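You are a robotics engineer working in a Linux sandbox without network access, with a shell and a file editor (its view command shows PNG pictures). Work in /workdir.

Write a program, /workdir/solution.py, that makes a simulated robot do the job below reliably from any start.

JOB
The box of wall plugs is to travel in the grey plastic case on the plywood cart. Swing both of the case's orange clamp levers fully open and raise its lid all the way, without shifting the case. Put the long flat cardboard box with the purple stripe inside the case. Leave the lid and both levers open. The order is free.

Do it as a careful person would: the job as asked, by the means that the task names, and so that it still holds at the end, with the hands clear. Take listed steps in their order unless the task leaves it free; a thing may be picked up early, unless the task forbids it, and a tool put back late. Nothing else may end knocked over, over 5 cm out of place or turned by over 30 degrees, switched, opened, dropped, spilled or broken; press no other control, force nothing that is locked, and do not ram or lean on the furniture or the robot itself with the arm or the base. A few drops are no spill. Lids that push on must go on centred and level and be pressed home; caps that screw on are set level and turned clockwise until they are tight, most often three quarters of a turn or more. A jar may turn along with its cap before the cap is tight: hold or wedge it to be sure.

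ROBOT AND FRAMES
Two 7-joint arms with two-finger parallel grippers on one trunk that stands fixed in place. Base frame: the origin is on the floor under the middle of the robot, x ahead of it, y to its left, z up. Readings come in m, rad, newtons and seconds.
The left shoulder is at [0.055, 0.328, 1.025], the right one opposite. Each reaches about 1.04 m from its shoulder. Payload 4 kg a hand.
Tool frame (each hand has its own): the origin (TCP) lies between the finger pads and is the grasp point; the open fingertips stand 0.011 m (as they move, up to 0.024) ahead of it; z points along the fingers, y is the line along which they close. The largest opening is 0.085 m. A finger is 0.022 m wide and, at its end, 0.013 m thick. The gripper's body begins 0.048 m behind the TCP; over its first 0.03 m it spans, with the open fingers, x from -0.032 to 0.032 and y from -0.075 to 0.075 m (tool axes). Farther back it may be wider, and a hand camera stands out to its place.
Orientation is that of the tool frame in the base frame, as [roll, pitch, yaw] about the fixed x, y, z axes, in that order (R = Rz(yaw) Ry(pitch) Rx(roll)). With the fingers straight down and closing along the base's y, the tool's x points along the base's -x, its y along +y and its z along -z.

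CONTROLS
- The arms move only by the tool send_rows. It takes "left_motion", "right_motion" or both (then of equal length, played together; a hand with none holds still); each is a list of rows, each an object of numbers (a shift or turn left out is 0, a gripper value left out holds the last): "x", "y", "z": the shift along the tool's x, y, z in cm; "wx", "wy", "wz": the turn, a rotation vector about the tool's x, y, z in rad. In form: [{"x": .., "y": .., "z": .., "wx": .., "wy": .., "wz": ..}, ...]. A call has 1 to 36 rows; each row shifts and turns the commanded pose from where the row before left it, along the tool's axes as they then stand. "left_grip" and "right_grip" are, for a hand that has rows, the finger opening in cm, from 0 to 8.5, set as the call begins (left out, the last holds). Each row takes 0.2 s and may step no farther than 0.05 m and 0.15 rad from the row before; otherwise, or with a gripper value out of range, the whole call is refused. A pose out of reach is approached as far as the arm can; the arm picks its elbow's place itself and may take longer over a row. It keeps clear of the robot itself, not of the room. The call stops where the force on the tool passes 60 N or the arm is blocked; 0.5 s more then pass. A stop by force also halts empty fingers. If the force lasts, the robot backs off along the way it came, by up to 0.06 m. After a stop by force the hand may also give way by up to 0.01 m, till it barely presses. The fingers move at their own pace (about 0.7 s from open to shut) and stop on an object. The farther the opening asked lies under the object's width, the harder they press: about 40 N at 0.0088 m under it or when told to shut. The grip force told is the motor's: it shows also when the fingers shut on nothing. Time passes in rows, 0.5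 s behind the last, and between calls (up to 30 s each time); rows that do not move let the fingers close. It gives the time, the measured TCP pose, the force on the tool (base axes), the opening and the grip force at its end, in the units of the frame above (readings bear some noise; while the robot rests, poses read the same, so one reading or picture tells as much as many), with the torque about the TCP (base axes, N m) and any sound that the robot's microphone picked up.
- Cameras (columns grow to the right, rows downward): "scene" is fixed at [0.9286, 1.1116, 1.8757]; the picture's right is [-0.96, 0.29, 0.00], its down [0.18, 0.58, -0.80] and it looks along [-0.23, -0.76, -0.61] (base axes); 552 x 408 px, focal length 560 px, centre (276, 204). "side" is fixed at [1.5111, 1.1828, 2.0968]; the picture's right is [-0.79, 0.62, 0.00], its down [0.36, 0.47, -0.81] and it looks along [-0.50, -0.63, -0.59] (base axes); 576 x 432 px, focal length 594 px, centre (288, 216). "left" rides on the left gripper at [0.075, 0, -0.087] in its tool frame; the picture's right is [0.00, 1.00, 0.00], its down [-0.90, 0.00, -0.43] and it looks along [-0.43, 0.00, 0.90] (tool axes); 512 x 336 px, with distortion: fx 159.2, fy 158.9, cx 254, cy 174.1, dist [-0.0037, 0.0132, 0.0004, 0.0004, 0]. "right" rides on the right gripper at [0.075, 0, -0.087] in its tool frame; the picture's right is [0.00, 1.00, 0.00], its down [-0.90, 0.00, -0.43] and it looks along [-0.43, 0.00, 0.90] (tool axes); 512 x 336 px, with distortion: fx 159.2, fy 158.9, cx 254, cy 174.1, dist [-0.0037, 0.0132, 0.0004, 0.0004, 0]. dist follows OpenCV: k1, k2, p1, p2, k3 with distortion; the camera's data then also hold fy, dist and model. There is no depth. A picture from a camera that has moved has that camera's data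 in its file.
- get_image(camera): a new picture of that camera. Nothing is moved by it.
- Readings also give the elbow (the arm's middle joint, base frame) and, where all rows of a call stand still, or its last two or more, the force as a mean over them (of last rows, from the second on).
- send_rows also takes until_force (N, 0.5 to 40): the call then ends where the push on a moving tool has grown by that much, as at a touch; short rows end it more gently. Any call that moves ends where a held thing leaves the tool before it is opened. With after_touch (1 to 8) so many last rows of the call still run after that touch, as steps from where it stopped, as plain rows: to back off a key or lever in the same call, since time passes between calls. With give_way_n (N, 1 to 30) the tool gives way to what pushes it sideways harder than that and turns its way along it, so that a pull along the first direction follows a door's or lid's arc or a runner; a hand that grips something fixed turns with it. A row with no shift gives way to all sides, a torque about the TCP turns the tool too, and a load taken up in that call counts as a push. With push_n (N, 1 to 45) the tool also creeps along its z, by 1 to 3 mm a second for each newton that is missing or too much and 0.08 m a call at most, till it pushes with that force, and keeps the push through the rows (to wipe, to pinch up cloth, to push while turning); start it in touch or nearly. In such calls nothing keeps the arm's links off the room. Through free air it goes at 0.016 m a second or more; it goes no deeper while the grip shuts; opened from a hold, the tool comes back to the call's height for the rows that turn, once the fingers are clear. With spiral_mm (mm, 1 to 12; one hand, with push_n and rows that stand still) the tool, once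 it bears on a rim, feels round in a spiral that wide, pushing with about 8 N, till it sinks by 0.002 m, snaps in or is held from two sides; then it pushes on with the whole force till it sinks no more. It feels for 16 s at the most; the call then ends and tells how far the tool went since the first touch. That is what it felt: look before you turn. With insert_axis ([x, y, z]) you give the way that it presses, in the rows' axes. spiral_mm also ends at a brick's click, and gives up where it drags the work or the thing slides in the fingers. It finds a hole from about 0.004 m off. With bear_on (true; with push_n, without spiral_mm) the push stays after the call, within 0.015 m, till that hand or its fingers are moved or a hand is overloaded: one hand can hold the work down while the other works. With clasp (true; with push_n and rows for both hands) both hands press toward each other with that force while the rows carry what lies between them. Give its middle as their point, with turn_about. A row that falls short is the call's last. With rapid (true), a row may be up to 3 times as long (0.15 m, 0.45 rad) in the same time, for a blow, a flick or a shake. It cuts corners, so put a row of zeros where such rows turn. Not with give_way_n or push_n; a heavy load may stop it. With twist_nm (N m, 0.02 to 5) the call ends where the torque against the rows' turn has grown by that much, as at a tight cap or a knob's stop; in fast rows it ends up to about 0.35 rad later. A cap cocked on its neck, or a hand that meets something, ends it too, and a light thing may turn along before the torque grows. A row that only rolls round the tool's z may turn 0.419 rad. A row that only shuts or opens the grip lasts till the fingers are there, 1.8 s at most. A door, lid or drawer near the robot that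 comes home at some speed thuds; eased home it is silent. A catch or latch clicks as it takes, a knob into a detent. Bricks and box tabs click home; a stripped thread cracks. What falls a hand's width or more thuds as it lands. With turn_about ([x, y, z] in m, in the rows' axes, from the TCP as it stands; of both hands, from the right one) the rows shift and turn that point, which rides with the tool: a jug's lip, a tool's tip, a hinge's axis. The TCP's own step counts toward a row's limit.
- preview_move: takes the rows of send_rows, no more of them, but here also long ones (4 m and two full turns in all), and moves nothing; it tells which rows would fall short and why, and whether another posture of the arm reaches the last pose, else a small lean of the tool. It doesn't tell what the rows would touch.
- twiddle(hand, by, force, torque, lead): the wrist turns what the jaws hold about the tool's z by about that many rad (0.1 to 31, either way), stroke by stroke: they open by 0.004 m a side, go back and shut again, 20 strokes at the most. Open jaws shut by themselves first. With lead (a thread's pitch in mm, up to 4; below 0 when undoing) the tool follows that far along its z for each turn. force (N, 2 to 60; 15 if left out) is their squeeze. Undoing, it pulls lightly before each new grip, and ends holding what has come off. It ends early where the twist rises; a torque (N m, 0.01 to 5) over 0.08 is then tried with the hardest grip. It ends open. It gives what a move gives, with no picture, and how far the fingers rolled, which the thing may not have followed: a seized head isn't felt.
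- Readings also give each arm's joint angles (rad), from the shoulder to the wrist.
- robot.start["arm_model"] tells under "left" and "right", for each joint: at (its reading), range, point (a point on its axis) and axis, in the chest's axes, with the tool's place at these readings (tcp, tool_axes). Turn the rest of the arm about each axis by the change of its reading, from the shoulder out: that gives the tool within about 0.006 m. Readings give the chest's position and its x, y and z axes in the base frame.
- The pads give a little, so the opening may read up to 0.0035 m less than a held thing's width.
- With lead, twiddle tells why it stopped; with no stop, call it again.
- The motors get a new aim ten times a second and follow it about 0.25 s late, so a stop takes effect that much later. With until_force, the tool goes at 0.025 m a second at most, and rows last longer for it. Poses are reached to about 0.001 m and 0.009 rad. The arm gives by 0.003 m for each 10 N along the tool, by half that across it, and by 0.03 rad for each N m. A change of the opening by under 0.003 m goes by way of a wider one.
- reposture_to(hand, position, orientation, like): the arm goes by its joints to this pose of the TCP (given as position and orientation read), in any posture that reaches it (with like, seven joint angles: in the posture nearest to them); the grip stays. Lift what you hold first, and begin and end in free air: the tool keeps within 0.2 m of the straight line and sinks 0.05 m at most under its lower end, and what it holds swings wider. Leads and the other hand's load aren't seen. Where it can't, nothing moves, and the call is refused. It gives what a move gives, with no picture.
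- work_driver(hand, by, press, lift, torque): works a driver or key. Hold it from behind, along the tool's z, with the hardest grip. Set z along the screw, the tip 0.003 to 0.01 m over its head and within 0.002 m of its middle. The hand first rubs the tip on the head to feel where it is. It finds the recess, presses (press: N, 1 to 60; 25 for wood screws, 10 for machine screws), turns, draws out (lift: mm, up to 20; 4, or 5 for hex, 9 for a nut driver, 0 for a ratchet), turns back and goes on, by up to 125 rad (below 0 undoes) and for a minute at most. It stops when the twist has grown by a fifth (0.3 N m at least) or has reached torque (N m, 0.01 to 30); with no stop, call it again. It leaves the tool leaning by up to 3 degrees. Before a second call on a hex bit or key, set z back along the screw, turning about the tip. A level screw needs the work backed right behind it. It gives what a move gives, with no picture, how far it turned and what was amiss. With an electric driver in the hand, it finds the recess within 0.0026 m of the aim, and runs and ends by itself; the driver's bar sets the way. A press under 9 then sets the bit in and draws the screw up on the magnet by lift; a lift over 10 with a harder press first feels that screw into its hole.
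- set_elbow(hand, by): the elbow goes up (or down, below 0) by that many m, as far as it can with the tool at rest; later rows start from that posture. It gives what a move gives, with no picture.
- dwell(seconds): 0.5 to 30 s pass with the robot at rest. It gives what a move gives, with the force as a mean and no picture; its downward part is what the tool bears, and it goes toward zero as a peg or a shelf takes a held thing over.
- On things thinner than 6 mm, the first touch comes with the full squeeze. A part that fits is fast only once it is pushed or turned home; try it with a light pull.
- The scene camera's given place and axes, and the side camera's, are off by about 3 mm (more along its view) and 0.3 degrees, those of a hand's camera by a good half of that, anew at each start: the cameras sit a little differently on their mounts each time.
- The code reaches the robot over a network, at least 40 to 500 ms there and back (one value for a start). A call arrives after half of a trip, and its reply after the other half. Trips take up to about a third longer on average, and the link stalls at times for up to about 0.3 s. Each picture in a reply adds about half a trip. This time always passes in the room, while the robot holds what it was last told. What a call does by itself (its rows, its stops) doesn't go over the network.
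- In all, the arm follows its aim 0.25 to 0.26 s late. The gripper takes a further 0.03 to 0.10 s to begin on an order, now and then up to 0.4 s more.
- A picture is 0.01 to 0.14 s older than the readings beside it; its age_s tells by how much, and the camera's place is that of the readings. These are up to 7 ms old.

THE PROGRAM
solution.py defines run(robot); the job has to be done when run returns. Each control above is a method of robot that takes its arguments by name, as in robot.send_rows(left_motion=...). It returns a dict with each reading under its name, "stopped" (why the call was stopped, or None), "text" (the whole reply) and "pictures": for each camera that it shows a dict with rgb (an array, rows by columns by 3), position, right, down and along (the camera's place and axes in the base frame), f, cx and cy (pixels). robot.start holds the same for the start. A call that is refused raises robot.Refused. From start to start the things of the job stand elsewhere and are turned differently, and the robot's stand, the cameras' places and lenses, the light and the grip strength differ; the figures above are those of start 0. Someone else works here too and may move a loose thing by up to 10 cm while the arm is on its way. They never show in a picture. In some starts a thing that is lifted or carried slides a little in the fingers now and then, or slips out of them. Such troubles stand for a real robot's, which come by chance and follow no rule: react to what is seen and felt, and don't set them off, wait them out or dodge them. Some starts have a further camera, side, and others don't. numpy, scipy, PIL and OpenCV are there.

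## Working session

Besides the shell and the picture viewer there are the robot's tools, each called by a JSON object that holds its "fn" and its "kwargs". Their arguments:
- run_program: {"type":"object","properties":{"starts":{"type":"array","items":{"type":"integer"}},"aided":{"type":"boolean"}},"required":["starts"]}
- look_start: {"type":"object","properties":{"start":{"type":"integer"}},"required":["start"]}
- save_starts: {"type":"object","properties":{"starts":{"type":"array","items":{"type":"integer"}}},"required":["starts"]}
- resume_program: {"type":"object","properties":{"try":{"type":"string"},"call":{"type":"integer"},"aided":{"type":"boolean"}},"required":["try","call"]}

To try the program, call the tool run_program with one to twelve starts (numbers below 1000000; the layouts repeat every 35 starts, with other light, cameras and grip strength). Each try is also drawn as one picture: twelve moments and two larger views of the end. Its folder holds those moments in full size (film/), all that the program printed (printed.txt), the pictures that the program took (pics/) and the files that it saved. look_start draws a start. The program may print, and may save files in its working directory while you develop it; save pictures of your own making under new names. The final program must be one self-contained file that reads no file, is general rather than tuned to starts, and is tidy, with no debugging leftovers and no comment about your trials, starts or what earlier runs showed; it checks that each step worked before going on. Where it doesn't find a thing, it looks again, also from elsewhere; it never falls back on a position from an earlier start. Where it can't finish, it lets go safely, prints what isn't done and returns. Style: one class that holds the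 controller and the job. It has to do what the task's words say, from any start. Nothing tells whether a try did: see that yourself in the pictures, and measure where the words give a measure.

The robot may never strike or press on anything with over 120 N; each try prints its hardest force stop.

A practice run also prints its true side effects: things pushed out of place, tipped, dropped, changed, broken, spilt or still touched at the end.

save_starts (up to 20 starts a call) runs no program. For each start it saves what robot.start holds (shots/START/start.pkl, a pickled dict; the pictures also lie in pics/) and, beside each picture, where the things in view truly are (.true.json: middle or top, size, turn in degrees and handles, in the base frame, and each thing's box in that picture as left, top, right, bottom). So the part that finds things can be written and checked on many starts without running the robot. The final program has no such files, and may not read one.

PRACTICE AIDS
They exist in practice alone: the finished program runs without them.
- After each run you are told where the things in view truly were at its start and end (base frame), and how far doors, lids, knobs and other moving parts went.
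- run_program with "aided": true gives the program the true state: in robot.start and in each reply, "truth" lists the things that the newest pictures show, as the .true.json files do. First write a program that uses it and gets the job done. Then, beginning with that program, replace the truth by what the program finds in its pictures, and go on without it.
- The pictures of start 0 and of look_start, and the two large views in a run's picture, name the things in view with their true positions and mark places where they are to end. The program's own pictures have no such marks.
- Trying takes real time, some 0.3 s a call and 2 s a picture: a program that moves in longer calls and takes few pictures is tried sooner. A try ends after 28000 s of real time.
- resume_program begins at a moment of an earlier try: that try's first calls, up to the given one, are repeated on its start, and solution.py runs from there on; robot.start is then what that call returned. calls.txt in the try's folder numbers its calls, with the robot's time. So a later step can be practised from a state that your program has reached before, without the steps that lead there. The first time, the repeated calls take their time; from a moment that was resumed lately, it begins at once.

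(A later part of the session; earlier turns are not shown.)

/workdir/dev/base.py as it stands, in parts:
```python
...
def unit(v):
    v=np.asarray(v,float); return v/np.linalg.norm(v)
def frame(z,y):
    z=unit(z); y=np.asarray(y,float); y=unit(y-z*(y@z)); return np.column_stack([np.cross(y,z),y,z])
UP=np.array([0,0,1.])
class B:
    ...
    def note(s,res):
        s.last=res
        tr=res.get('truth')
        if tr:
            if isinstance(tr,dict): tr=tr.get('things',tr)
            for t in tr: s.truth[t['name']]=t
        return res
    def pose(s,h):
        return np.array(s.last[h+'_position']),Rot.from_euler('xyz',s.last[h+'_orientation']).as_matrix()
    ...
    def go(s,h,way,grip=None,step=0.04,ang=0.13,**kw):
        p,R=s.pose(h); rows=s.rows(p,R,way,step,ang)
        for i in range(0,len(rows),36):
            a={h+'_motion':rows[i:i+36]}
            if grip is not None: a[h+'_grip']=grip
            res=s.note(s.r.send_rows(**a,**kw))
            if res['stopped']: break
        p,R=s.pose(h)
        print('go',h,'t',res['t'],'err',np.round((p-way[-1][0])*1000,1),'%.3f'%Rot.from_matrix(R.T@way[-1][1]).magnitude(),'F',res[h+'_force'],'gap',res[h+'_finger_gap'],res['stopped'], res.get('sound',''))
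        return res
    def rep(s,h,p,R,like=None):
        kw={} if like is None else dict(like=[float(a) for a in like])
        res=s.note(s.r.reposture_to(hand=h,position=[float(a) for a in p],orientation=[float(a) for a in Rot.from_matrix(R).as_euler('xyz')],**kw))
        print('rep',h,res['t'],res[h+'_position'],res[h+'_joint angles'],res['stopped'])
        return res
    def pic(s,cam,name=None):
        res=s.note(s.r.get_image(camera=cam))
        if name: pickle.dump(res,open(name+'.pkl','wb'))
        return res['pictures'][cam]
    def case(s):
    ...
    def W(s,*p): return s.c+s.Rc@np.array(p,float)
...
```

View /workdir/runs/003_start3/film.png

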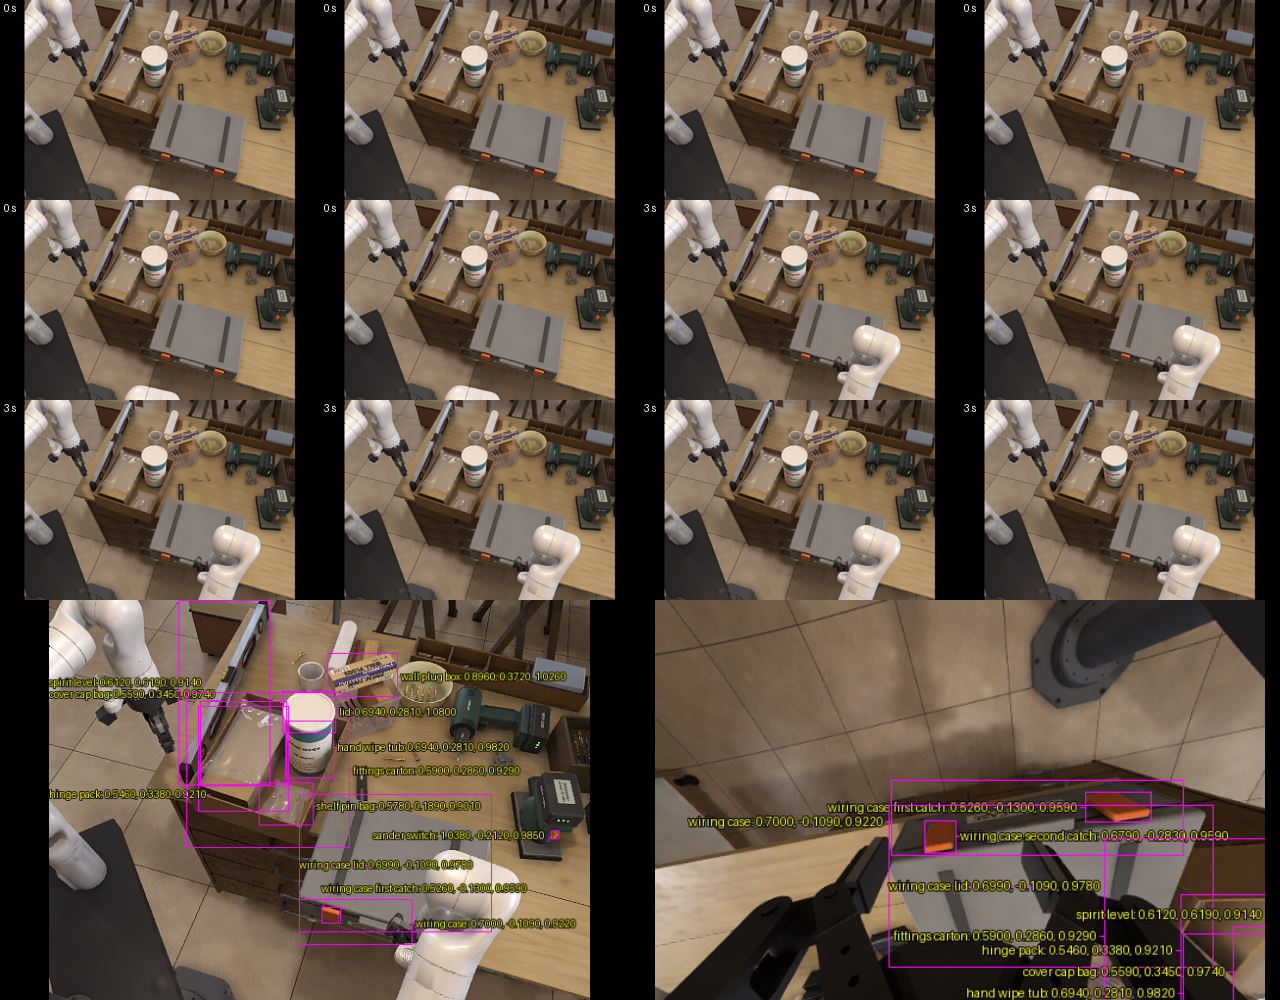

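```bash
cd /workdir; cat > dev/kin.py <<'E'
def rodr(a,t):
    x,y,z=a; c,s=np.cos(t),np.sin(t); C=1-c
    return np.array([[c+x*x*C,x*y*C-z*s,x*z*C+y*s],[y*x*C+z*s,c+y*y*C,y*z*C-x*s],[z*x*C-y*s,z*y*C+x*s,c+z*z*C]])
class Arm:
    def __init__(s,start,h):
        m=start['arm_model'][h]; C=np.array(start['chest axes']).T; o=np.array(start['chest position'])
        s.at=np.array(m['at']); s.ax=np.array([C@unit(a) for a in m['axis']]); s.pt=np.array(m['point'])@C.T+o
        s.lo,s.hi=np.array(m['range']).T; s.tcp=C@m['tcp']+o; s.R=C@np.array(m['tool_axes']).T
    def fk(s,q):
        R=np.eye(3); t=np.zeros(3); A=[];P=[]
        for i in range(7):
            A.append(R@s.ax[i]); P.append(R@s.pt[i]+t)
            Ri=rodr(s.ax[i],q[i]-s.at[i]); t=t+R@(s.pt[i]-Ri@s.pt[i]); R=R@Ri
        return R@s.tcp+t,R@s.R,np.array(A),np.array(P)
    def ik(s,p,R,q,it=60,margin=0.05):
        q=np.array(q,float)
        for k in range(it):
            p1,R1,A,P=s.fk(q)
            e=np.r_[p-p1,0.3*Rot.from_matrix(R@R1.T).as_rotvec()]
            if np.linalg.norm(e)<2e-4: return q
            J=np.vstack([np.cross(A,p1-P).T,0.3*A.T])
            dq=J.T@np.linalg.solve(J@J.T+(1e-4+0.02*(e@e))*np.eye(6),e)
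            q=np.clip(q+dq/max(1,np.abs(dq).max()/0.5),s.lo+margin,s.hi-margin)
        return None
    def best(s,p,R,n=30,seed=0):
        rng=np.random.default_rng(seed); out=[]
        for k in range(n):
            q=s.ik(p,R,rng.uniform(s.lo,s.hi)*0.8)
            if q is None: continue
            P=s.fk(q)[3]
            out.append((min(np.minimum(q-s.lo,s.hi-q)[[0,2,4,6]].min(),1.0)+3*P[3][2],q))
        out.sort(key=lambda a:-a[0])
        return out[0][1] if out else None
E
python3 - <<'E'
import sys; exec(open('dev/base.py').read()); exec(open('dev/kin.py').read())
s0=pickle.load(open('shots/0/start.pkl','rb'))
for h in('left','right'):
    A=Arm(s0,h)
    for i in (1,2,4,18):
        s=pickle.load(open(f'shots/{i}/start.pkl','rb'))
        p,R,_,P=A.fk(s[h+'_joint angles']); print(h,i,p-s[h+'_position'],P[3]-s[h+'_elbow'],Rot.from_matrix(R.T@Rot.from_euler('xyz',s[h+'_orientation']).as_matrix()).magnitude())
    p,R,a,P=A.fk(np.zeros(7)); print(np.round(p,4),np.round(R,3),np.round(a,3),np.round(P,4),sep='\n')
E
python3 - <<'E'
import re
s=open('/workdir/dev/base.py').read()
s=s.replace("        s.last=res\n        tr","        if 'left_position' in res: s.last=res\n        tr")
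open('/workdir/dev/base.py','w').write(s)
E
cat > dev/e1.py <<'E'
def run(robot):
    b=B(robot); b.case()
    h='right'; A=Arm(robot.start,h)
    def view(cam,tgt,up):
        cam=b.W(*cam); al=unit(b.W(*tgt)-cam); up=b.Rc@np.array(up,float)
        rt=unit(np.cross(al,up)); dn=np.cross(al,rt)
        Cw=np.column_stack([rt,dn,al]); Ct=np.column_stack([[0,1,0],unit([-0.903,0,-0.43]),unit([-0.43,0,0.903])])
        R=Cw@Ct.T; p=cam-R@np.array([0.075,0,-0.087])
        return p,R
    first=True
    L=[]
    for uu,vv,zz in [(0.0,0,1.2),(0.07,0.108,1.02),(0.10,0.108,1.02),(0.13,0.108,1.02),(0.13,0.0,1.02),(0.07,0.0,1.02)]:
        L.append((b.W(uu,vv,zz),frame(-UP,-b.v if frame(-UP,-b.v)[:,0]@b.u>0 else b.v)))
    for k,(p,R) in enumerate(L):
        if first: b.rep(h,p,R,A.best(p,R)); first=False
        else: b.go(h,[(p,R)])
        b.pic(h,f'e1_{k}')
    b.go(h,[(b.W(0.2,0.1,1.1),R)])
    # side views: camera beside the lever, looking along the front
    k=10
    first=True
    for uu,vv,zz in [(0.22,0.17,1.1),(0.22,0.108,0.98),(0.22,0.06,0.93),(0.22,-0.03,0.93)]:
        p=b.W(uu,vv,zz); R=frame(-UP,b.u); 
        if R[:,0]@b.v<0: R=frame(-UP,-b.u)
        if first: b.rep(h,p,R,A.best(p,R)); first=False
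        else: b.go(h,[(p,R)])
        b.pic(h,f'e1_{k}'); k+=1
    b.go(h,[(b.W(0.3,0.0,1.1),R)])
    first=True
    for uu,vv,zz in [(0.3,0.0,1.1),(0.2,0.108,0.9),(0.17,0.108,0.88),(0.17,0.0,0.88)]:
        p=b.W(uu,vv,zz); R=frame(-b.u*0.9-UP*0.3,b.v)
        if R[2,0]<0: R=frame(R[:,2],-b.v)
        if first: 
            q=A.best(p,R)
            if q is None: print('no ik'); break
            b.rep(h,p,R,q); first=False
        else: b.go(h,[(p+b.u*0.02,R)],until_force=5)
        b.pic(h,f'e1_{k}'); k+=1
    print(b.last['text'])
E
cat dev/base.py dev/kin.py dev/e1.py > solution.py
```

```text
left 1 [-5.99451073e-05  6.35062671e-04 -2.37607889e-04] [-0.00097257 -0.00237393 -0.00122447] 0.0012629320928264347
left 2 [ 2.70027941e-04 -6.33077504e-05  3.55904726e-05] [-0.0019048   0.00081703  0.00056226] 0.0015233585441616665
left 4 [ 2.28444748e-04 -1.42294516e-04  2.77353099e-05] [-0.00077203  0.00076713 -0.00060131] 0.001455078259932911
left 18 [ 0.00061541 -0.00064935  0.00054966] [-0.00082134 -0.00077745  0.00132472] 0.0004724716708089437
[0.06   0.3285 2.0695]
[[-1.  0. -0.]
 [-0. -1. -0.]
 [-0. -0.  1.]]
[[ 0.  0. -1.]
 [-0.  1.  0.]
 [-0. -0.  1.]
 [-0.  1. -0.]
 [-0. -0.  1.]
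 [-0.  1. -0.]
 [-0. -0.  1.]]
[[0.0601 0.3299 0.8965]
 [0.0601 0.3352 1.0249]
 [0.06   0.3417 1.2353]
 [0.0601 0.3353 1.4457]
 [0.0601 0.3289 1.6541]
 [0.0601 0.3288 1.76  ]
 [0.06   0.3286 1.9275]]
right 1 [ 0.00026377 -0.00053505 -0.00012401] [-0.00109514  0.00112757 -0.00126085] 0.0013506692871688524
right 2 [0.0004591  0.00017942 0.00044129] [ 3.00521016e-05 -4.37483177e-04  3.72859203e-05] 0.0029094353846451262
right 4 [ 2.59103471e-04 -2.05847860e-05  4.41287514e-04] [-0.00246995  0.00116252 -0.00206271] 0.0030281727113728443
right 18 [ 0.0005281  -0.00088444  0.0004272 ] [-0.00066894 -0.00021466 -0.00122511] 0.002046820379968424
[ 0.0601 -0.3287  2.0695]
[[-1. -0. -0.]
 [ 0. -1.  0.]
 [-0.  0.  1.]]
[[ 0.  0.  1.]
 [ 0.  1.  0.]
 [ 0. -0. -1.]
 [ 0.  1. -0.]
 [ 0. -0. -1.]
 [ 0.  1. -0.]
 [ 0. -0. -1.]]
[[ 0.0601 -0.3301  0.8965]
 [ 0.0601 -0.3355  1.0249]
 [ 0.0601 -0.3419  1.2353]
 [ 0.0601 -0.3354  1.4457]
 [ 0.0601 -0.3291  1.6541]
 [ 0.0601 -0.3289  1.76  ]
 [ 0.0601 -0.3287  1.9275]]
```

{"fn": "run_program", "kwargs": {"starts": [3], "aided": true}}

```text
start 3: the program crashed; ended at 2 s after 1 calls; force stops 0; side effects: case elec lid was not taken as far as it goes; picture: runs/004_start3/film.png
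truly, at the start (base frame, m): wiring case first catch middle [0.526, -0.13, 0.959], turned to 0.0 degrees (shut 0.0, open 80.0); wiring case second catch middle [0.679, -0.283, 0.959], turned to 0.0 degrees (shut 0.0, open 80.0); wiring case lid middle [0.699, -0.109, 0.978], turned to -0.0 degrees (shut 0.0, open 105.0); wall plug box middle [0.896, 0.372, 1.026], turned 175.0 degrees; cover cap bag middle [0.559, 0.345, 0.974]; hinge pack middle [0.546, 0.338, 0.921], turned -139.0 degrees; fittings carton middle [0.59, 0.286, 0.929], turned -139.0 degrees; lid middle [0.694, 0.281, 1.08], turned -135.0 degrees; shelf pin bag middle [0.578, 0.189, 0.901]; hand wipe tub middle [0.694, 0.281, 0.982], turned -135.0 degrees; spirit level middle [0.612, 0.619, 0.914], turned -132.0 degrees
truly, at the end (base frame, m): wiring case first catch middle [0.526, -0.13, 0.959], turned to 0.0 degrees (shut 0.0, open 80.0); wiring case second catch middle [0.679, -0.283, 0.959], turned to 0.0 degrees (shut 0.0, open 80.0); wiring case lid middle [0.699, -0.109, 0.978], turned to -0.0 degrees (shut 0.0, open 105.0); wall plug box middle [0.896, 0.372, 1.026], turned 175.0 degrees; cover cap bag middle [0.559, 0.345, 0.974]; hinge pack middle [0.546, 0.338, 0.921], turned -139.0 degrees; fittings carton middle [0.59, 0.286, 0.929], turned -139.0 degrees; lid middle [0.694, 0.281, 1.08], turned -135.0 degrees; shelf pin bag middle [0.578, 0.189, 0.901]; hand wipe tub middle [0.694, 0.281, 0.982], turned -135.0 degrees; spirit level middle [0.612, 0.619, 0.914], turned -132.0 degrees
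truly, parts that move: wiring case first catch turns from 0 (shut) to 80 (open) degrees: 0 at the start, 0 to 0 on the way, 0 at the end; wiring case second catch turns from 0 (shut) to 80 (open) degrees: 0 at the start, 0 to 0 on the way, 0 at the end; wiring case lid turns from 0 (shut) to 105 (open) degrees: -0 at the start, -0 to -0 on the way, -0 at the end
Traceback (most recent call last):
  File "solution.py", line 109, in run
    if first: b.rep(h,p,R,A.best(p,R)); first=False
              ~~~~~^^^^^^^^^^^^^^^^^^^
  File "solution.py", line 44, in rep
    res=s.note(s.r.reposture_to(hand=h,position=[float(a) for a in p],orientation=[float(a) for a in Rot.from_matrix(R).as_euler('xyz')],**kw))
               ~~~~~~~~~~~~~~~~^^^^^^^^^^^^^^^^^^^^^^^^^^^^^^^^^^^^^^^^^^^^^^^^^^^^^^^^^^^^^^^^^^^^^^^^^^^^^^^^^^^^^^^^^^^^^^^^^^^^^^^^^^^^^^^
Refused: it found no way there; nothing moved
```

```bash
cd /workdir; python3 - <<'E'
s=open('/workdir/dev/e1.py').read()
s=s.replace("[(0.0,0,1.2),","[(0.15,0.1,1.1),")
open('/workdir/dev/e1.py','w').write(s)
s=open('/workdir/dev/base.py').read()
s=s.replace("        res=s.note(s.r.reposture_to(hand=h,position=[float(a) for a in p],orientation=[float(a) for a in Rot.from_matrix(R).as_euler('xyz')],**kw))\n",
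"""        a=dict(hand=h,position=[float(a) for a in p],orientation=[float(a) for a in Rot.from_matrix(R).as_euler('xyz')])
        try: res=s.note(s.r.reposture_to(**a,**kw))
        except s.r.Refused as e:
            print('refused',e,like); res=s.note(s.r.reposture_to(**a))
""")
open('/workdir/dev/base.py','w').write(s)
E
cat dev/base.py dev/kin.py dev/e1.py > solution.py
```

```text
(no output)
```

{"fn": "run_program", "kwargs": {"starts": [3], "aided": true}}

```text
start 3: the program ran to its end; ended at 66 s after 30 calls; force stops 0; side effects: case elec lid was not taken as far as it goes; picture: runs/005_start3/film.png
truly, at the start (base frame, m): wiring case first catch middle [0.526, -0.13, 0.959], turned to 0.0 degrees (shut 0.0, open 80.0); wiring case second catch middle [0.679, -0.283, 0.959], turned to 0.0 degrees (shut 0.0, open 80.0); wiring case lid middle [0.699, -0.109, 0.978], turned to -0.0 degrees (shut 0.0, open 105.0); wall plug box middle [0.896, 0.372, 1.026], turned 175.0 degrees; cover cap bag middle [0.559, 0.345, 0.974]; hinge pack middle [0.546, 0.338, 0.921], turned -139.0 degrees; fittings carton middle [0.59, 0.286, 0.929], turned -139.0 degrees; lid middle [0.694, 0.281, 1.08], turned -135.0 degrees; shelf pin bag middle [0.578, 0.189, 0.901]; hand wipe tub middle [0.694, 0.281, 0.982], turned -135.0 degrees; spirit level middle [0.612, 0.619, 0.914], turned -132.0 degrees
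truly, at the end (base frame, m): wiring case first catch middle [0.526, -0.129, 0.959], turned to 0.0 degrees (shut 0.0, open 80.0); wiring case second catch middle [0.678, -0.282, 0.959], turned to 0.0 degrees (shut 0.0, open 80.0); wiring case lid middle [0.7, -0.109, 0.978], turned to -0.0 degrees (shut 0.0, open 105.0); wall plug box middle [0.896, 0.372, 1.026], turned 175.0 degrees; wiring case middle [0.7, -0.108, 0.922], turned -45.0 degrees; cover cap bag middle [0.559, 0.345, 0.974]; hinge pack middle [0.546, 0.338, 0.921], turned -139.0 degrees; fittings carton middle [0.59, 0.286, 0.929], turned -139.0 degrees; lid middle [0.694, 0.281, 1.08], turned -135.0 degrees; shelf pin bag middle [0.578, 0.189, 0.901]; hand wipe tub middle [0.694, 0.281, 0.982], turned -135.0 degrees; spirit level middle [0.612, 0.619, 0.914], turned -132.0 degrees
truly, parts that move: wiring case first catch turns from 0 (shut) to 80 (open) degrees: 0 at the start, 0 to 0 on the way, 0 at the end; wiring case second catch turns from 0 (shut) to 80 (open) degrees: 0 at the start, 0 to 0 on the way, 0 at the end; wiring case lid turns from 0 (shut) to 105 (open) degrees: -0 at the start, -0 to -0 on the way, -0 at the end; sander switch slides from 0 (shut) to 14 (open) mm: 0 at the start, 0 to 0 on the way, 0 at the end
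rep right 14.9 [0.6636, -0.2866, 1.0997] [0.281, 0.864, 0.977, 0.478, -0.747, 1.958, -2.208] None
go right t 18.1 err [-2.2 -0.   0. ] 0.006 F [-0.4, -0.4, -0.3] gap 0.085 None 
go right t 19.5 err [1.9 0.8 1.4] 0.011 F [0.9, 0.3, 0.3] gap 0.085 None 
go right t 20.7 err [ 0.4 -0.   0.7] 0.007 F [0.1, -0.8, -0.2] gap 0.085 None 
go right t 22.1 err [-1.5 -0.5 -0.2] 0.005 F [-0.5, -0.1, 0.2] gap 0.085 None 
go right t 23.4 err [-0.4 -0.1 -0.8] 0.008 F [0.4, -1.0, -0.3] gap 0.085 None 
go right t 25.2 err [ 2.7 -0.4 -2.2] 0.011 F [0.2, 0.4, -0.4] gap 0.085 None 
rep right 30.9 [0.664, -0.3855, 1.1001] [-0.077, 0.826, 0.077, 0.421, -0.058, 1.901, -0.674] None
go right t 32.8 err [-0.8 -0.1 -1.3] 0.007 F [0.6, 0.0, 0.0] gap 0.085 None 
go right t 34.0 err [-1.2  0.1  0.2] 0.004 F [0.3, 0.5, 0.1] gap 0.085 None 
go right t 35.4 err [ 2.3 -2.2  0. ] 0.007 F [0.0, -2.4, -1.4] gap 0.0848 None 
go right t 37.4 err [-2.3  1.3  2.1] 0.008 F [-0.5, -0.5, 0.7] gap 0.0855 None 
rep right 47.9 [0.4868, -0.3222, 1.0999] [-1.368, 0.307, -0.766, 2.19, 1.829, -1.07, -0.803] None
go right t 58.4 err [ 2.1  2.5 -0.3] 0.003 F [-0.4, 0.2, -0.5] gap 0.0855 None 
go right t 60.5 err [-0.5 -0.6  1.7] 0.006 F [0.1, -0.5, 0.3] gap 0.0855 None 
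go right t 65.6 err [-1.  -0.2 -0.5] 0.004 F [-0.5, 0.6, 0.1] gap 0.0855 None 
t: 65.6
left_position: [0.3738, 0.3352, 1.1293]
left_orientation: [-3.141, 0.002, 3.141]
left_force: [0.7, 0.4, 0.2]
left_torque: [-0.02, 0.0, 0.01]
left_finger_gap: 0.0854
left_grasp_force: 0.1
left_joint angles: [-1.913, -0.38, -1.333, 1.569, -0.372, 1.66, -2.58]
left_elbow: [0.1071, 0.1728, 1.4105]
right_position: [0.564, -0.2442, 0.8795]
right_orientation: [3.141, -1.253, 0.784]
right_force: [-0.5, 0.6, 0.1]
right_torque: [0.0, 0.01, -0.05]
right_finger_gap: 0.0855
right_grasp_force: 0.1
right_joint angles: [-0.86, 1.04, -0.648, 2.257, 1.103, -0.759, 0.293]
right_elbow: [0.2896, -0.6073, 1.2403]
right joints allow a turn about the tool's z of: [6.109, -2.967]
chest position: [0.0, -0.0, 1.0247]
chest axes: [[1.0, 0.0, 0.0], [0.0, 1.0, 0.0], [0.0, 0.0, 1.0]]
```

```bash
cd /workdir; ls runs/005_start3 runs/005_start3/pics; cat > dev/pm.py <<'E'
import sys,cv2,numpy as np
out=sys.argv[1]; cols=int(sys.argv[2]); sc=float(sys.argv[3]); ims=[]
for f in sys.argv[4:]:
    im=cv2.imread(f); im=cv2.resize(im,(int(512*sc),int(512*sc*im.shape[0]/im.shape[1])),interpolation=cv2.INTER_CUBIC)
    cv2.putText(im,f.split('/')[-1][:-4],(5,18),0,0.55,(0,255,255),2); ims.append(im)
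H=max(i.shape[0] for i in ims); ims=[np.pad(i,((0,H-i.shape[0]),(0,0),(0,0))) for i in ims]
while len(ims)%cols: ims.append(ims[0]*0)
cv2.imwrite(out,np.vstack([np.hstack(ims[k:k+cols]) for k in range(0,len(ims),cols)]))
E
python3 dev/pm.py view/a.png 3 1.2 $(ls runs/005_start3/pics/*right.png | tail -n +2 | head -12)
```

```text
runs/005_start3:
calls.txt
e1_0.pkl
e1_1.pkl
e1_10.pkl
e1_11.pkl
e1_12.pkl
e1_13.pkl
e1_14.pkl
e1_15.pkl
e1_16.pkl
e1_17.pkl
e1_2.pkl
e1_3.pkl
e1_4.pkl
e1_5.pkl
film
film.png
pics
printed.txt
solution.py

runs/005_start3/pics:
000_left.json
000_left.png
000_right.json
000_right.png
000_scene.json
000_scene.png
000_side.json
000_side.png
003_right.json
003_right.png
005_right.json
005_right.png
007_right.json
007_right.png
010_right.json
010_right.png
012_right.json
012_right.png
014_right.json
014_right.png
018_right.json
018_right.png
020_right.json
020_right.png
022_right.json
022_right.png
024_right.json
024_right.png
029_right.json
029_right.png
032_right.json
032_right.png
034_right.json
034_right.png
037_right.json
037_right.png
```

View /workdir/view/a.png

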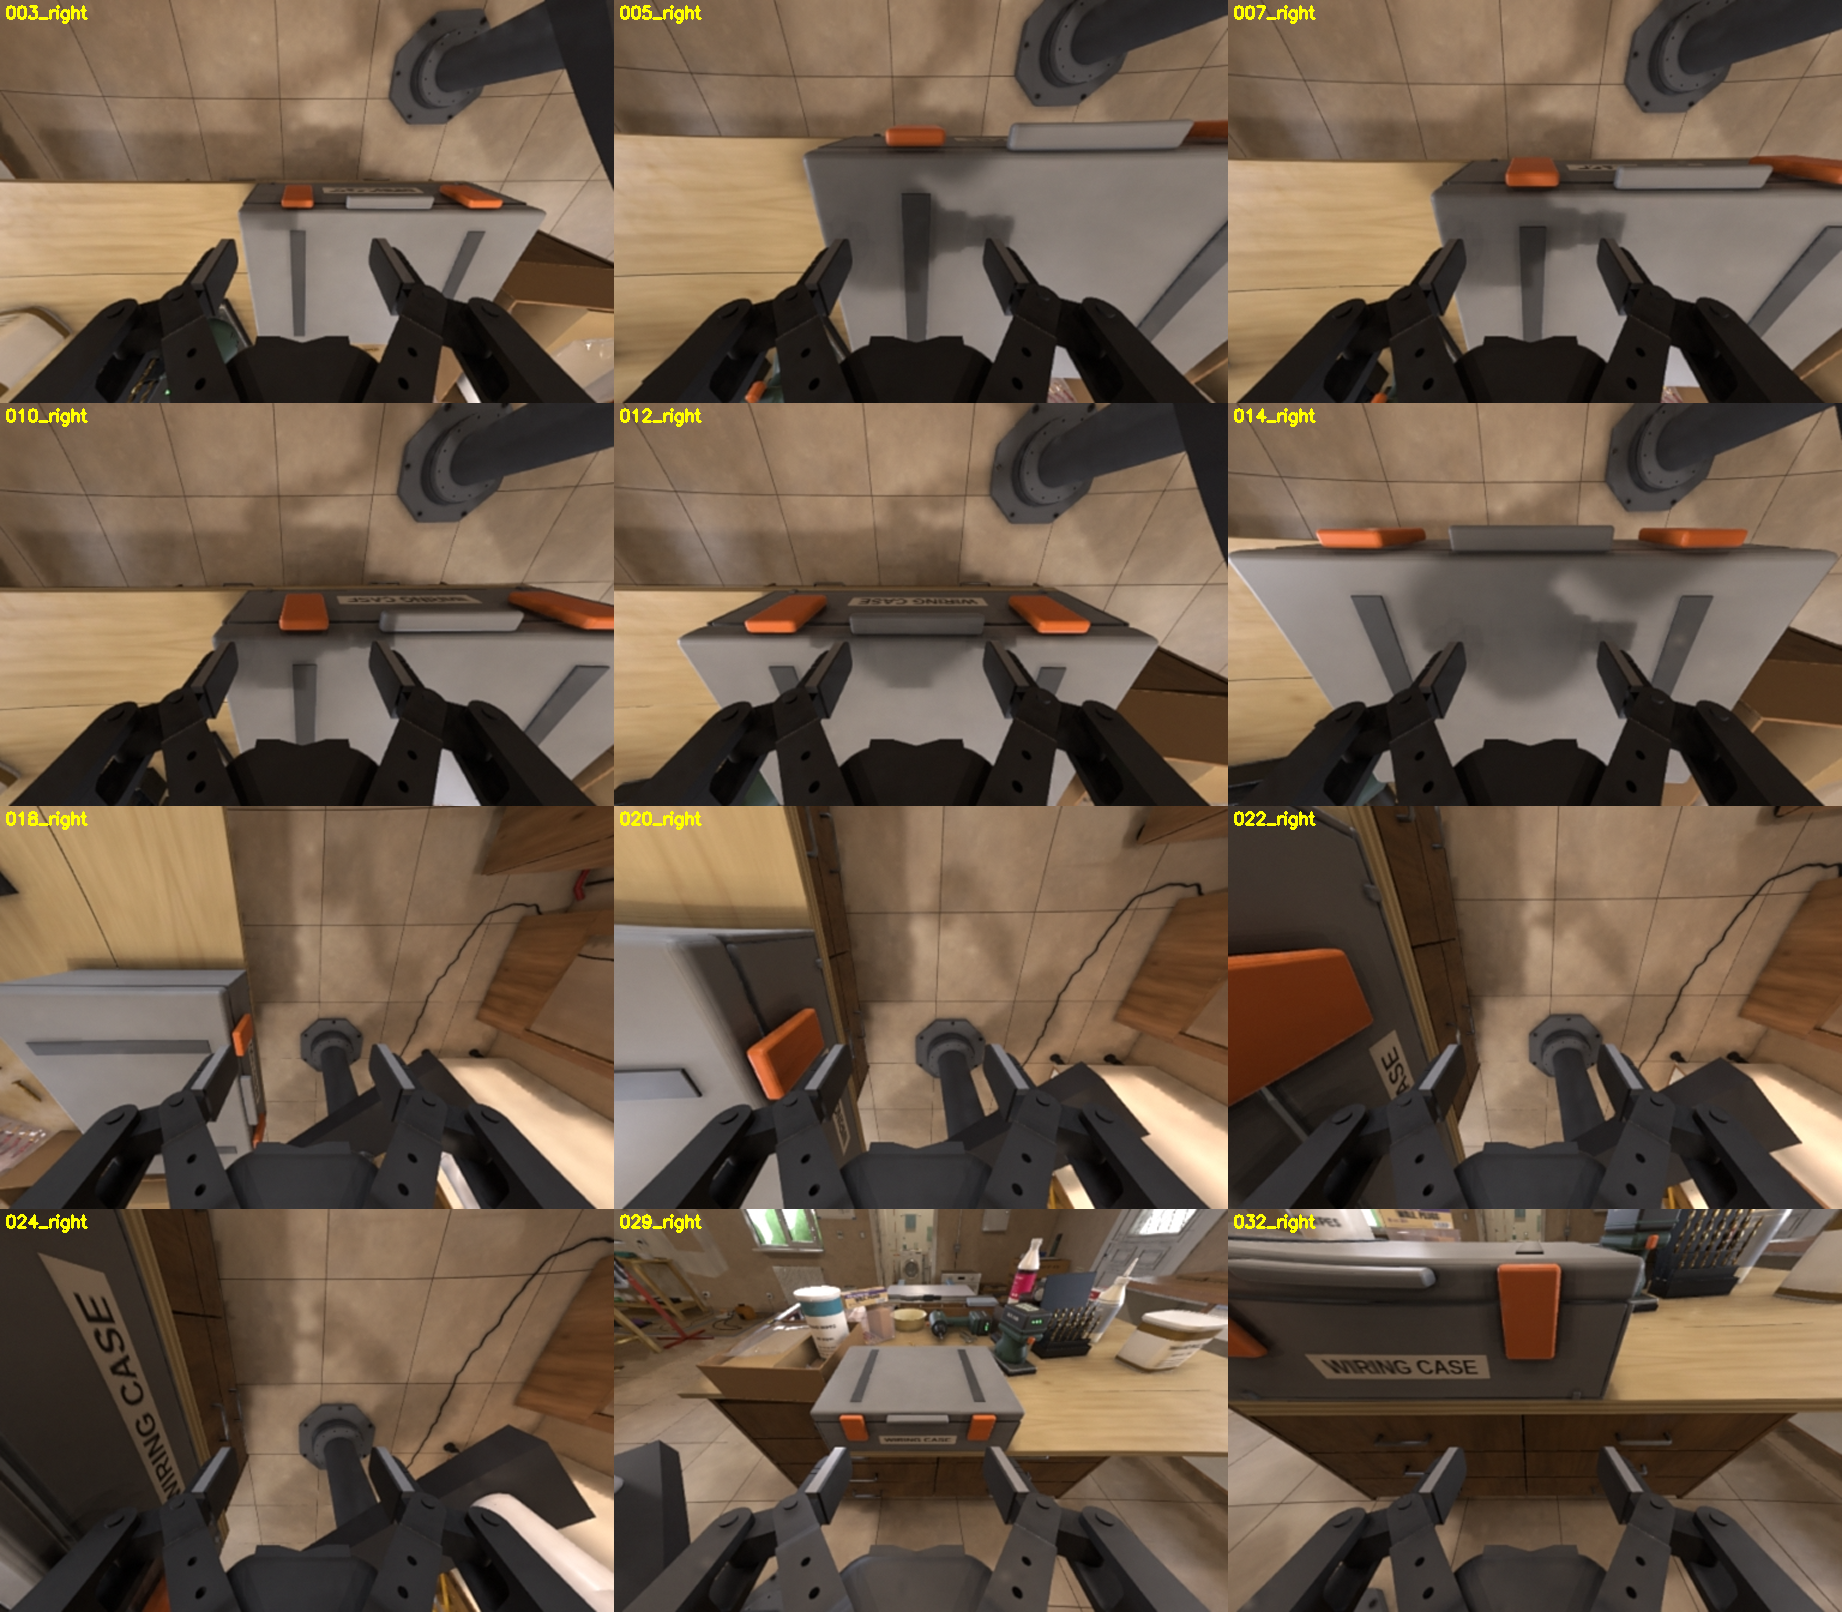

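```bash
cd /workdir; cat > dev/ov.py <<'E'
import numpy as np, cv2, pickle, json
def project(pic,P):
    d=np.asarray(P,float)-pic['position']; z=d@pic['along']; x=(d@pic['right'])/z; y=(d@pic['down'])/z
    if 'dist' in pic:
        k1,k2,p1,p2,k3=pic['dist']; r2=x*x+y*y; g=1+k1*r2+k2*r2*r2+k3*r2**3
        x,y=x*g+2*p1*x*y+p2*(r2+2*x*x), y*g+p1*(r2+2*y*y)+2*p2*x*y
    return np.stack([pic['cx']+pic['f']*x,pic['cy']+pic.get('fy',pic['f'])*y],-1)
def load(f):
    j=json.load(open(f[:-4]+'.json')); j={k:(np.array(v) if isinstance(v,list) else v) for k,v in j.items()}
    j['rgb']=cv2.imread(f)[:,:,::-1].copy(); return j
def boxedges(lo,hi):
    import itertools
    C=[np.array(c) for c in itertools.product(*zip(lo,hi))]
    return [(a,b) for i,a in enumerate(C) for b in C[i+1:] if (a!=b).sum()==1]
def draw(pic,edges,W,crop,S,col=(0,255,0),im=None):
    if im is None:
        im=cv2.resize(pic['rgb'][crop[1]:crop[3],crop[0]:crop[2],::-1],None,fx=S,fy=S,interpolation=cv2.INTER_CUBIC)
        im=(255*(im/255.)**0.7).astype(np.uint8)
    for a,b in edges:
        P=np.array([W(a+(b-a)*t) for t in np.linspace(0,1,12)]); P=P[(P-pic['position'])@pic['along']>0.01]
        if len(P)<2: continue
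        q=(project(pic,P)-crop[:2]+0.5)*S-0.5
        cv2.polylines(im,[np.round(q*16).astype(np.int32)],False,col,1,cv2.LINE_AA,4)
    return im
E
cat > dev/t1.py <<'E'
exec(open('dev/ov.py').read())
c=np.array([0.6995,-0.1092,0]); u=np.array([-1,-1,0])/2**.5; v=np.cross([0,0,1],u); Rc=np.column_stack([u,v,[0,0,1]])
W=lambda p:c+Rc@p
E=boxedges((-.13,-.18,.965),(.13,.18,.99))+boxedges((-.13,-.18,.88),(.13,.18,.965))
E2=boxedges((.132,.09,.933),(.142,.126,.985))+boxedges((.132,-.126,.933),(.142,-.09,.985))+boxedges((.13,-.055,.977),(.148,.055,.985))+boxedges((-.1,.098,.99),(.1,.118,.99))+boxedges((-.1,-.118,.99),(.1,-.098,.99))
ims=[]
for n,crop in [('005',(140,70,440,220)),('012',(100,120,400,270)),('032',(60,20,360,170)),('020',(0,120,300,270)),('018',(0,120,300,270)),('034',(60,20,360,170))]:
    p=load(f'runs/005_start3/pics/{n}_right.png')
    im=draw(p,E,W,crop,3); ims.append(draw(p,E2,W,crop,3,(255,255,0),im))
cv2.imwrite('view/a.png',np.vstack([np.hstack(ims[k:k+2]) for k in range(0,6,2)]))
E
python3 dev/t1.py
```

```text
(no output)
```

View /workdir/view/a.png

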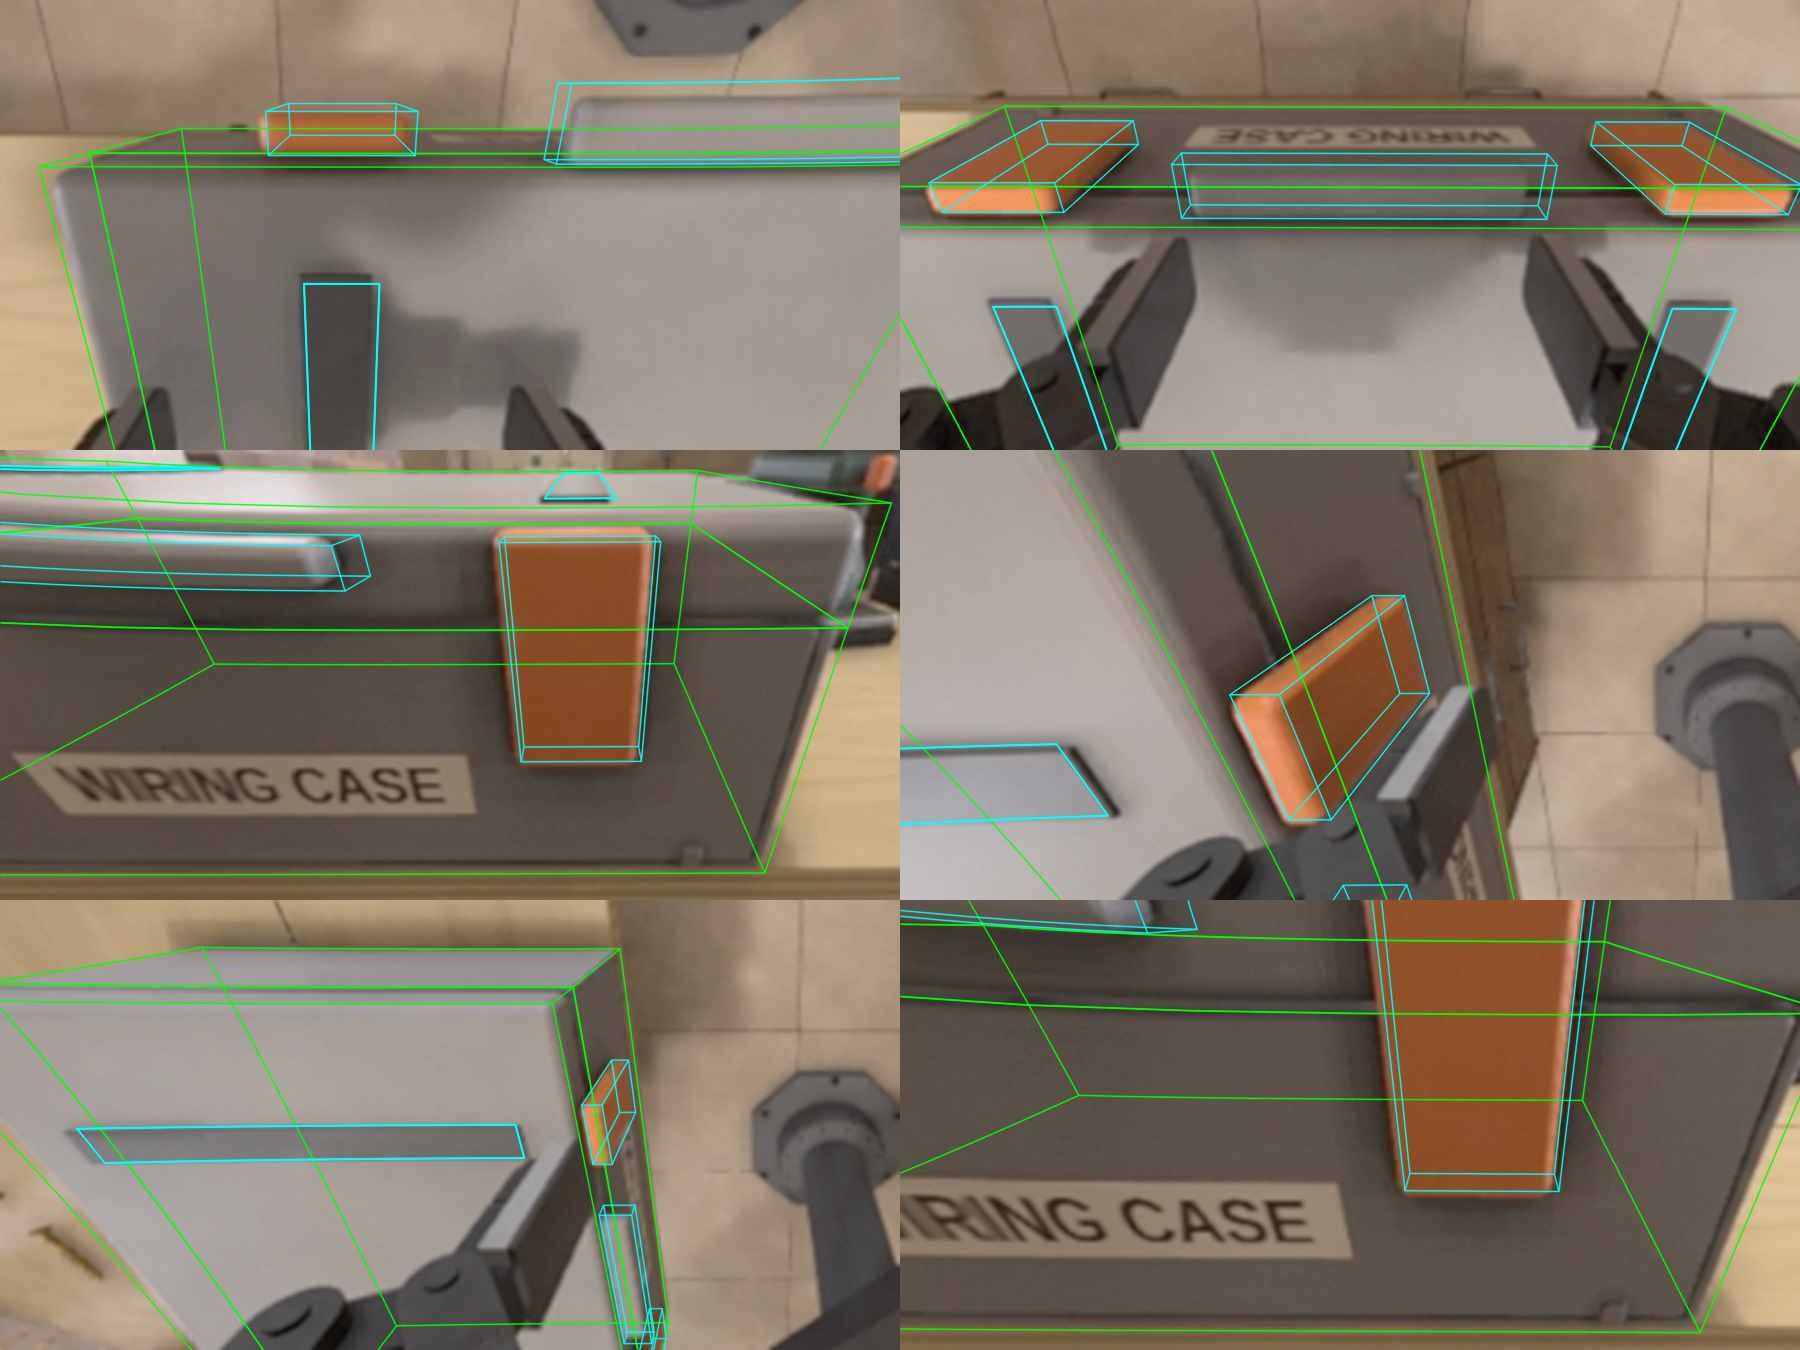

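```bash
cd /workdir; python3 - <<'E'
s=open('/workdir/dev/base.py').read()
s=s.replace("""        print('go',h,'t',res['t'],'err',np.round((p-way[-1][0])*1000,1),'%.3f'%Rot.from_matrix(R.T@way[-1][1]).magnitude(),'F',res[h+'_force'],'gap',res[h+'_finger_gap'],res['stopped'], res.get('sound',''))
""","""        snd=[l for l in res['text'].split('\\n') if not l.startswith(('t:','left','right','chest'))]
        print('go t',res['t'],'at',np.round(s.L(p)*1000,1),'err',np.round(s.Rc.T@(p-way[-1][0])*1000,1),'%.3f'%Rot.from_matrix(R.T@way[-1][1]).magnitude(),'F',np.round(s.Rc.T@res[h+'_force'],1),'gap',res[h+'_finger_gap'],s.st(),snd or '')
""")
s+="""    def st(s):
        return [s.truth[k]['now'] for k in('wiring case first catch','wiring case second catch','wiring case lid')],s.truth['wiring case second catch']['pivot'][:2]
"""
open('/workdir/dev/base.py','w').write(s)
E
cat > dev/e2.py <<'E'
def run(robot):
    b=B(robot); b.case()
    h='right'; A=Arm(robot.start,h)
    R=frame(-UP,-b.v if frame(-UP,-b.v)[:,0]@b.u>0 else b.v)
    p=b.W(0.1,-0.05,1.1)
    b.rep(h,p,R,A.ik(p,R,b.last['right_joint angles']))
    b.go(h,[(b.W(0.1,-0.108,1.03),R)],grip=0)
    b.go(h,[(b.W(0.1,-0.108,1.0),R)],step=0.002,until_force=3)
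    print(b.last['text'])
    b.go(h,[(b.W(0.1,-0.108,1.03),R)])
    b.go(h,[(b.W(0.144,-0.108,1.02),R)])
    b.go(h,[(b.W(0.144,-0.108,0.995),R)],step=0.002,until_force=6)
    b.pic(h)
    p=b.pose(h)[0]
    for k in range(8):
        res=b.note(robot.send_rows(right_motion=[dict(x=0.2),{},{}]))
        print(res['t'],np.round(b.L(b.pose(h)[0])*1000,1),np.round(b.Rc.T@res[h+'_force'],1),b.st(),[l for l in res['text'].split('\n') if not l.startswith(('t:','left','right','chest'))])
    b.pic(h); print(b.st())
    b.go(h,[(b.pose(h)[0]+UP*0.03,R)])
    b.pic(h); print(b.st())
E
cat dev/base.py dev/kin.py dev/e2.py > solution.py
```

```text
(no output)
```

{"fn": "run_program", "kwargs": {"starts": [3], "aided": true}}

```text
start 3: the program ran to its end; ended at 34 s after 18 calls; force stops 0; side effects: case elec lid was not taken as far as it goes; picture: runs/006_start3/film.png
truly, at the start (base frame, m): wiring case first catch middle [0.526, -0.13, 0.959], turned to 0.0 degrees (shut 0.0, open 80.0); wiring case second catch middle [0.679, -0.283, 0.959], turned to 0.0 degrees (shut 0.0, open 80.0); wiring case lid middle [0.699, -0.109, 0.978], turned to -0.0 degrees (shut 0.0, open 105.0); wall plug box middle [0.896, 0.372, 1.026], turned 175.0 degrees; cover cap bag middle [0.559, 0.345, 0.974]; hinge pack middle [0.546, 0.338, 0.921], turned -139.0 degrees; fittings carton middle [0.59, 0.286, 0.929], turned -139.0 degrees; lid middle [0.694, 0.281, 1.08], turned -135.0 degrees; shelf pin bag middle [0.578, 0.189, 0.901]; hand wipe tub middle [0.694, 0.281, 0.982], turned -135.0 degrees; spirit level middle [0.612, 0.619, 0.914], turned -132.0 degrees
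truly, at the end (base frame, m): wiring case first catch middle [0.526, -0.13, 0.959], turned to 1.0 degrees (shut 0.0, open 80.0); wiring case second catch middle [0.679, -0.283, 0.959], turned to 0.0 degrees (shut 0.0, open 80.0); wiring case lid middle [0.699, -0.109, 0.978], turned to -0.0 degrees (shut 0.0, open 105.0); wall plug box middle [0.896, 0.372, 1.026], turned 175.0 degrees; wiring case middle [0.7, -0.109, 0.922], turned -45.0 degrees; cover cap bag middle [0.559, 0.345, 0.974]; hinge pack middle [0.546, 0.338, 0.921], turned -139.0 degrees; fittings carton middle [0.59, 0.286, 0.929], turned -139.0 degrees; lid middle [0.694, 0.281, 1.08], turned -135.0 degrees; shelf pin bag middle [0.578, 0.189, 0.901]; hand wipe tub middle [0.694, 0.281, 0.982], turned -135.0 degrees; spirit level middle [0.612, 0.619, 0.914], turned -132.0 degrees; plastic packer middle [0.778, 0.156, 0.883], turned -120.0 degrees
truly, parts that move: wiring case first catch turns from 0 (shut) to 80 (open) degrees: 0 at the start, 0 to 2.1 on the way, 1 at the end; wiring case second catch turns from 0 (shut) to 80 (open) degrees: 0 at the start, 0 to 0 on the way, 0 at the end; wiring case lid turns from 0 (shut) to 105 (open) degrees: -0 at the start, -0 to -0 on the way, -0 at the end
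12 (right hand): the force on the tool changed by as much as was asked; the commanded pose now lies on the row's line, as far along as the tool got"]
t: 18.9
left_position: [0.3738, 0.3352, 1.1293]
left_orientation: [-3.141, 0.002, 3.141]
left_force: [-0.5, -0.4, -0.7]
left_torque: [0.0, 0.04, -0.02]
left_finger_gap: 0.0854
left_grasp_force: 0.0
left_joint angles: [-1.913, -0.38, -1.335, 1.569, -0.372, 1.658, -2.58]
left_elbow: [0.1033, 0.1711, 1.4118]
right_position: [0.5525, -0.1031, 1.0129]
right_orientation: [-3.141, -0.003, -2.36]
right_force: [1.3, 0.5, 1.2]
right_torque: [0.04, 0.01, 0.0]
right_finger_gap: 0.0
right_grasp_force: 35.2
right_joint angles: [0.742, 0.625, 0.606, 1.168, -0.342, 1.449, -2.546]
right_elbow: [0.2504, -0.1663, 1.3643]
right joints allow a turn about the tool's z of: [0.698, -6.283]
chest position: [0.0, -0.0, 1.0247]
chest axes: [[1.0, 0.0, 0.0], [0.0, 1.0, 0.0], [0.0, 0.0, 1.0]]
stopped in row 12 (right hand): the force on the tool changed by as much as was asked; the commanded pose now lies on the row's line, as far along as the tool got
go t 19.8 at [  99.1 -108.3 1031.1] err [-0.9 -0.3  1.1] 0.008 F [-0.8 -0.1  0.3] gap 0.0 ([0.0, 0.0, -0.0], [0.679, -0.283]) 
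go t 20.8 at [ 145.9 -108.7 1019.4] err [ 1.9 -0.7 -0.6] 0.005 F [ 1.  -0.4  0.3] gap 0.0 ([0.0, 0.0, -0.0], [0.679, -0.283]) 
go t 22.9 at [ 144.1 -107.7 1010.8] err [ 0.1  0.3 15.8] 0.006 F [-0.3  0.6  1.1] gap 0.0 ([0.0, -0.0, -0.0], [0.679, -0.283]) ["stopped in row 8 (right hand): the force on the tool changed by as much as was asked; the commanded pose now lies on the row's line, as far along as the tool got"]
24.4 [ 146.2 -107.  1011. ] [-0.6 -0.3  0.7] ([0.1, 0.0, -0.0], [0.679, -0.283]) []
25.6 [ 148.9 -107.3 1010.7] [-1.4 -0.7  2.7] ([1.1, 0.0, -0.0], [0.679, -0.283]) []
26.8 [ 150.7 -106.8 1010.7] [-0.6 -0.4  2.1] ([2.1, 0.0, -0.0], [0.679, -0.283]) []
28.0 [ 153.  -107.3 1010.8] [ 0.6 -0.7  1.3] ([1.1, 0.0, -0.0], [0.679, -0.283]) []
29.2 [ 154.9 -107.5 1010.5] [0.6 0.3 0.1] ([1.0, 0.0, -0.0], [0.679, -0.283]) []
30.6 [ 157.1 -107.8 1010.5] [0.2 0.5 0.6] ([1.0, 0.0, -0.0], [0.679, -0.283]) []
31.8 [ 158.5 -107.5 1011.3] [-0.4  0.5  0.1] ([1.0, 0.0, -0.0], [0.679, -0.283]) []
33.0 [ 161.5 -107.9 1011.3] [-0.  -0.6  1.1] ([1.0, 0.0, -0.0], [0.679, -0.283]) []
([1.0, 0.0, -0.0], [0.679, -0.283])
go t 34.0 at [ 160.2 -107.7 1040.3] err [-1.3  0.2 -1. ] 0.009 F [-0.1 -0.1  0.3] gap 0.0 ([1.0, 0.0, -0.0], [0.679, -0.283]) 
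([1.0, 0.0, -0.0], [0.679, -0.283])
```

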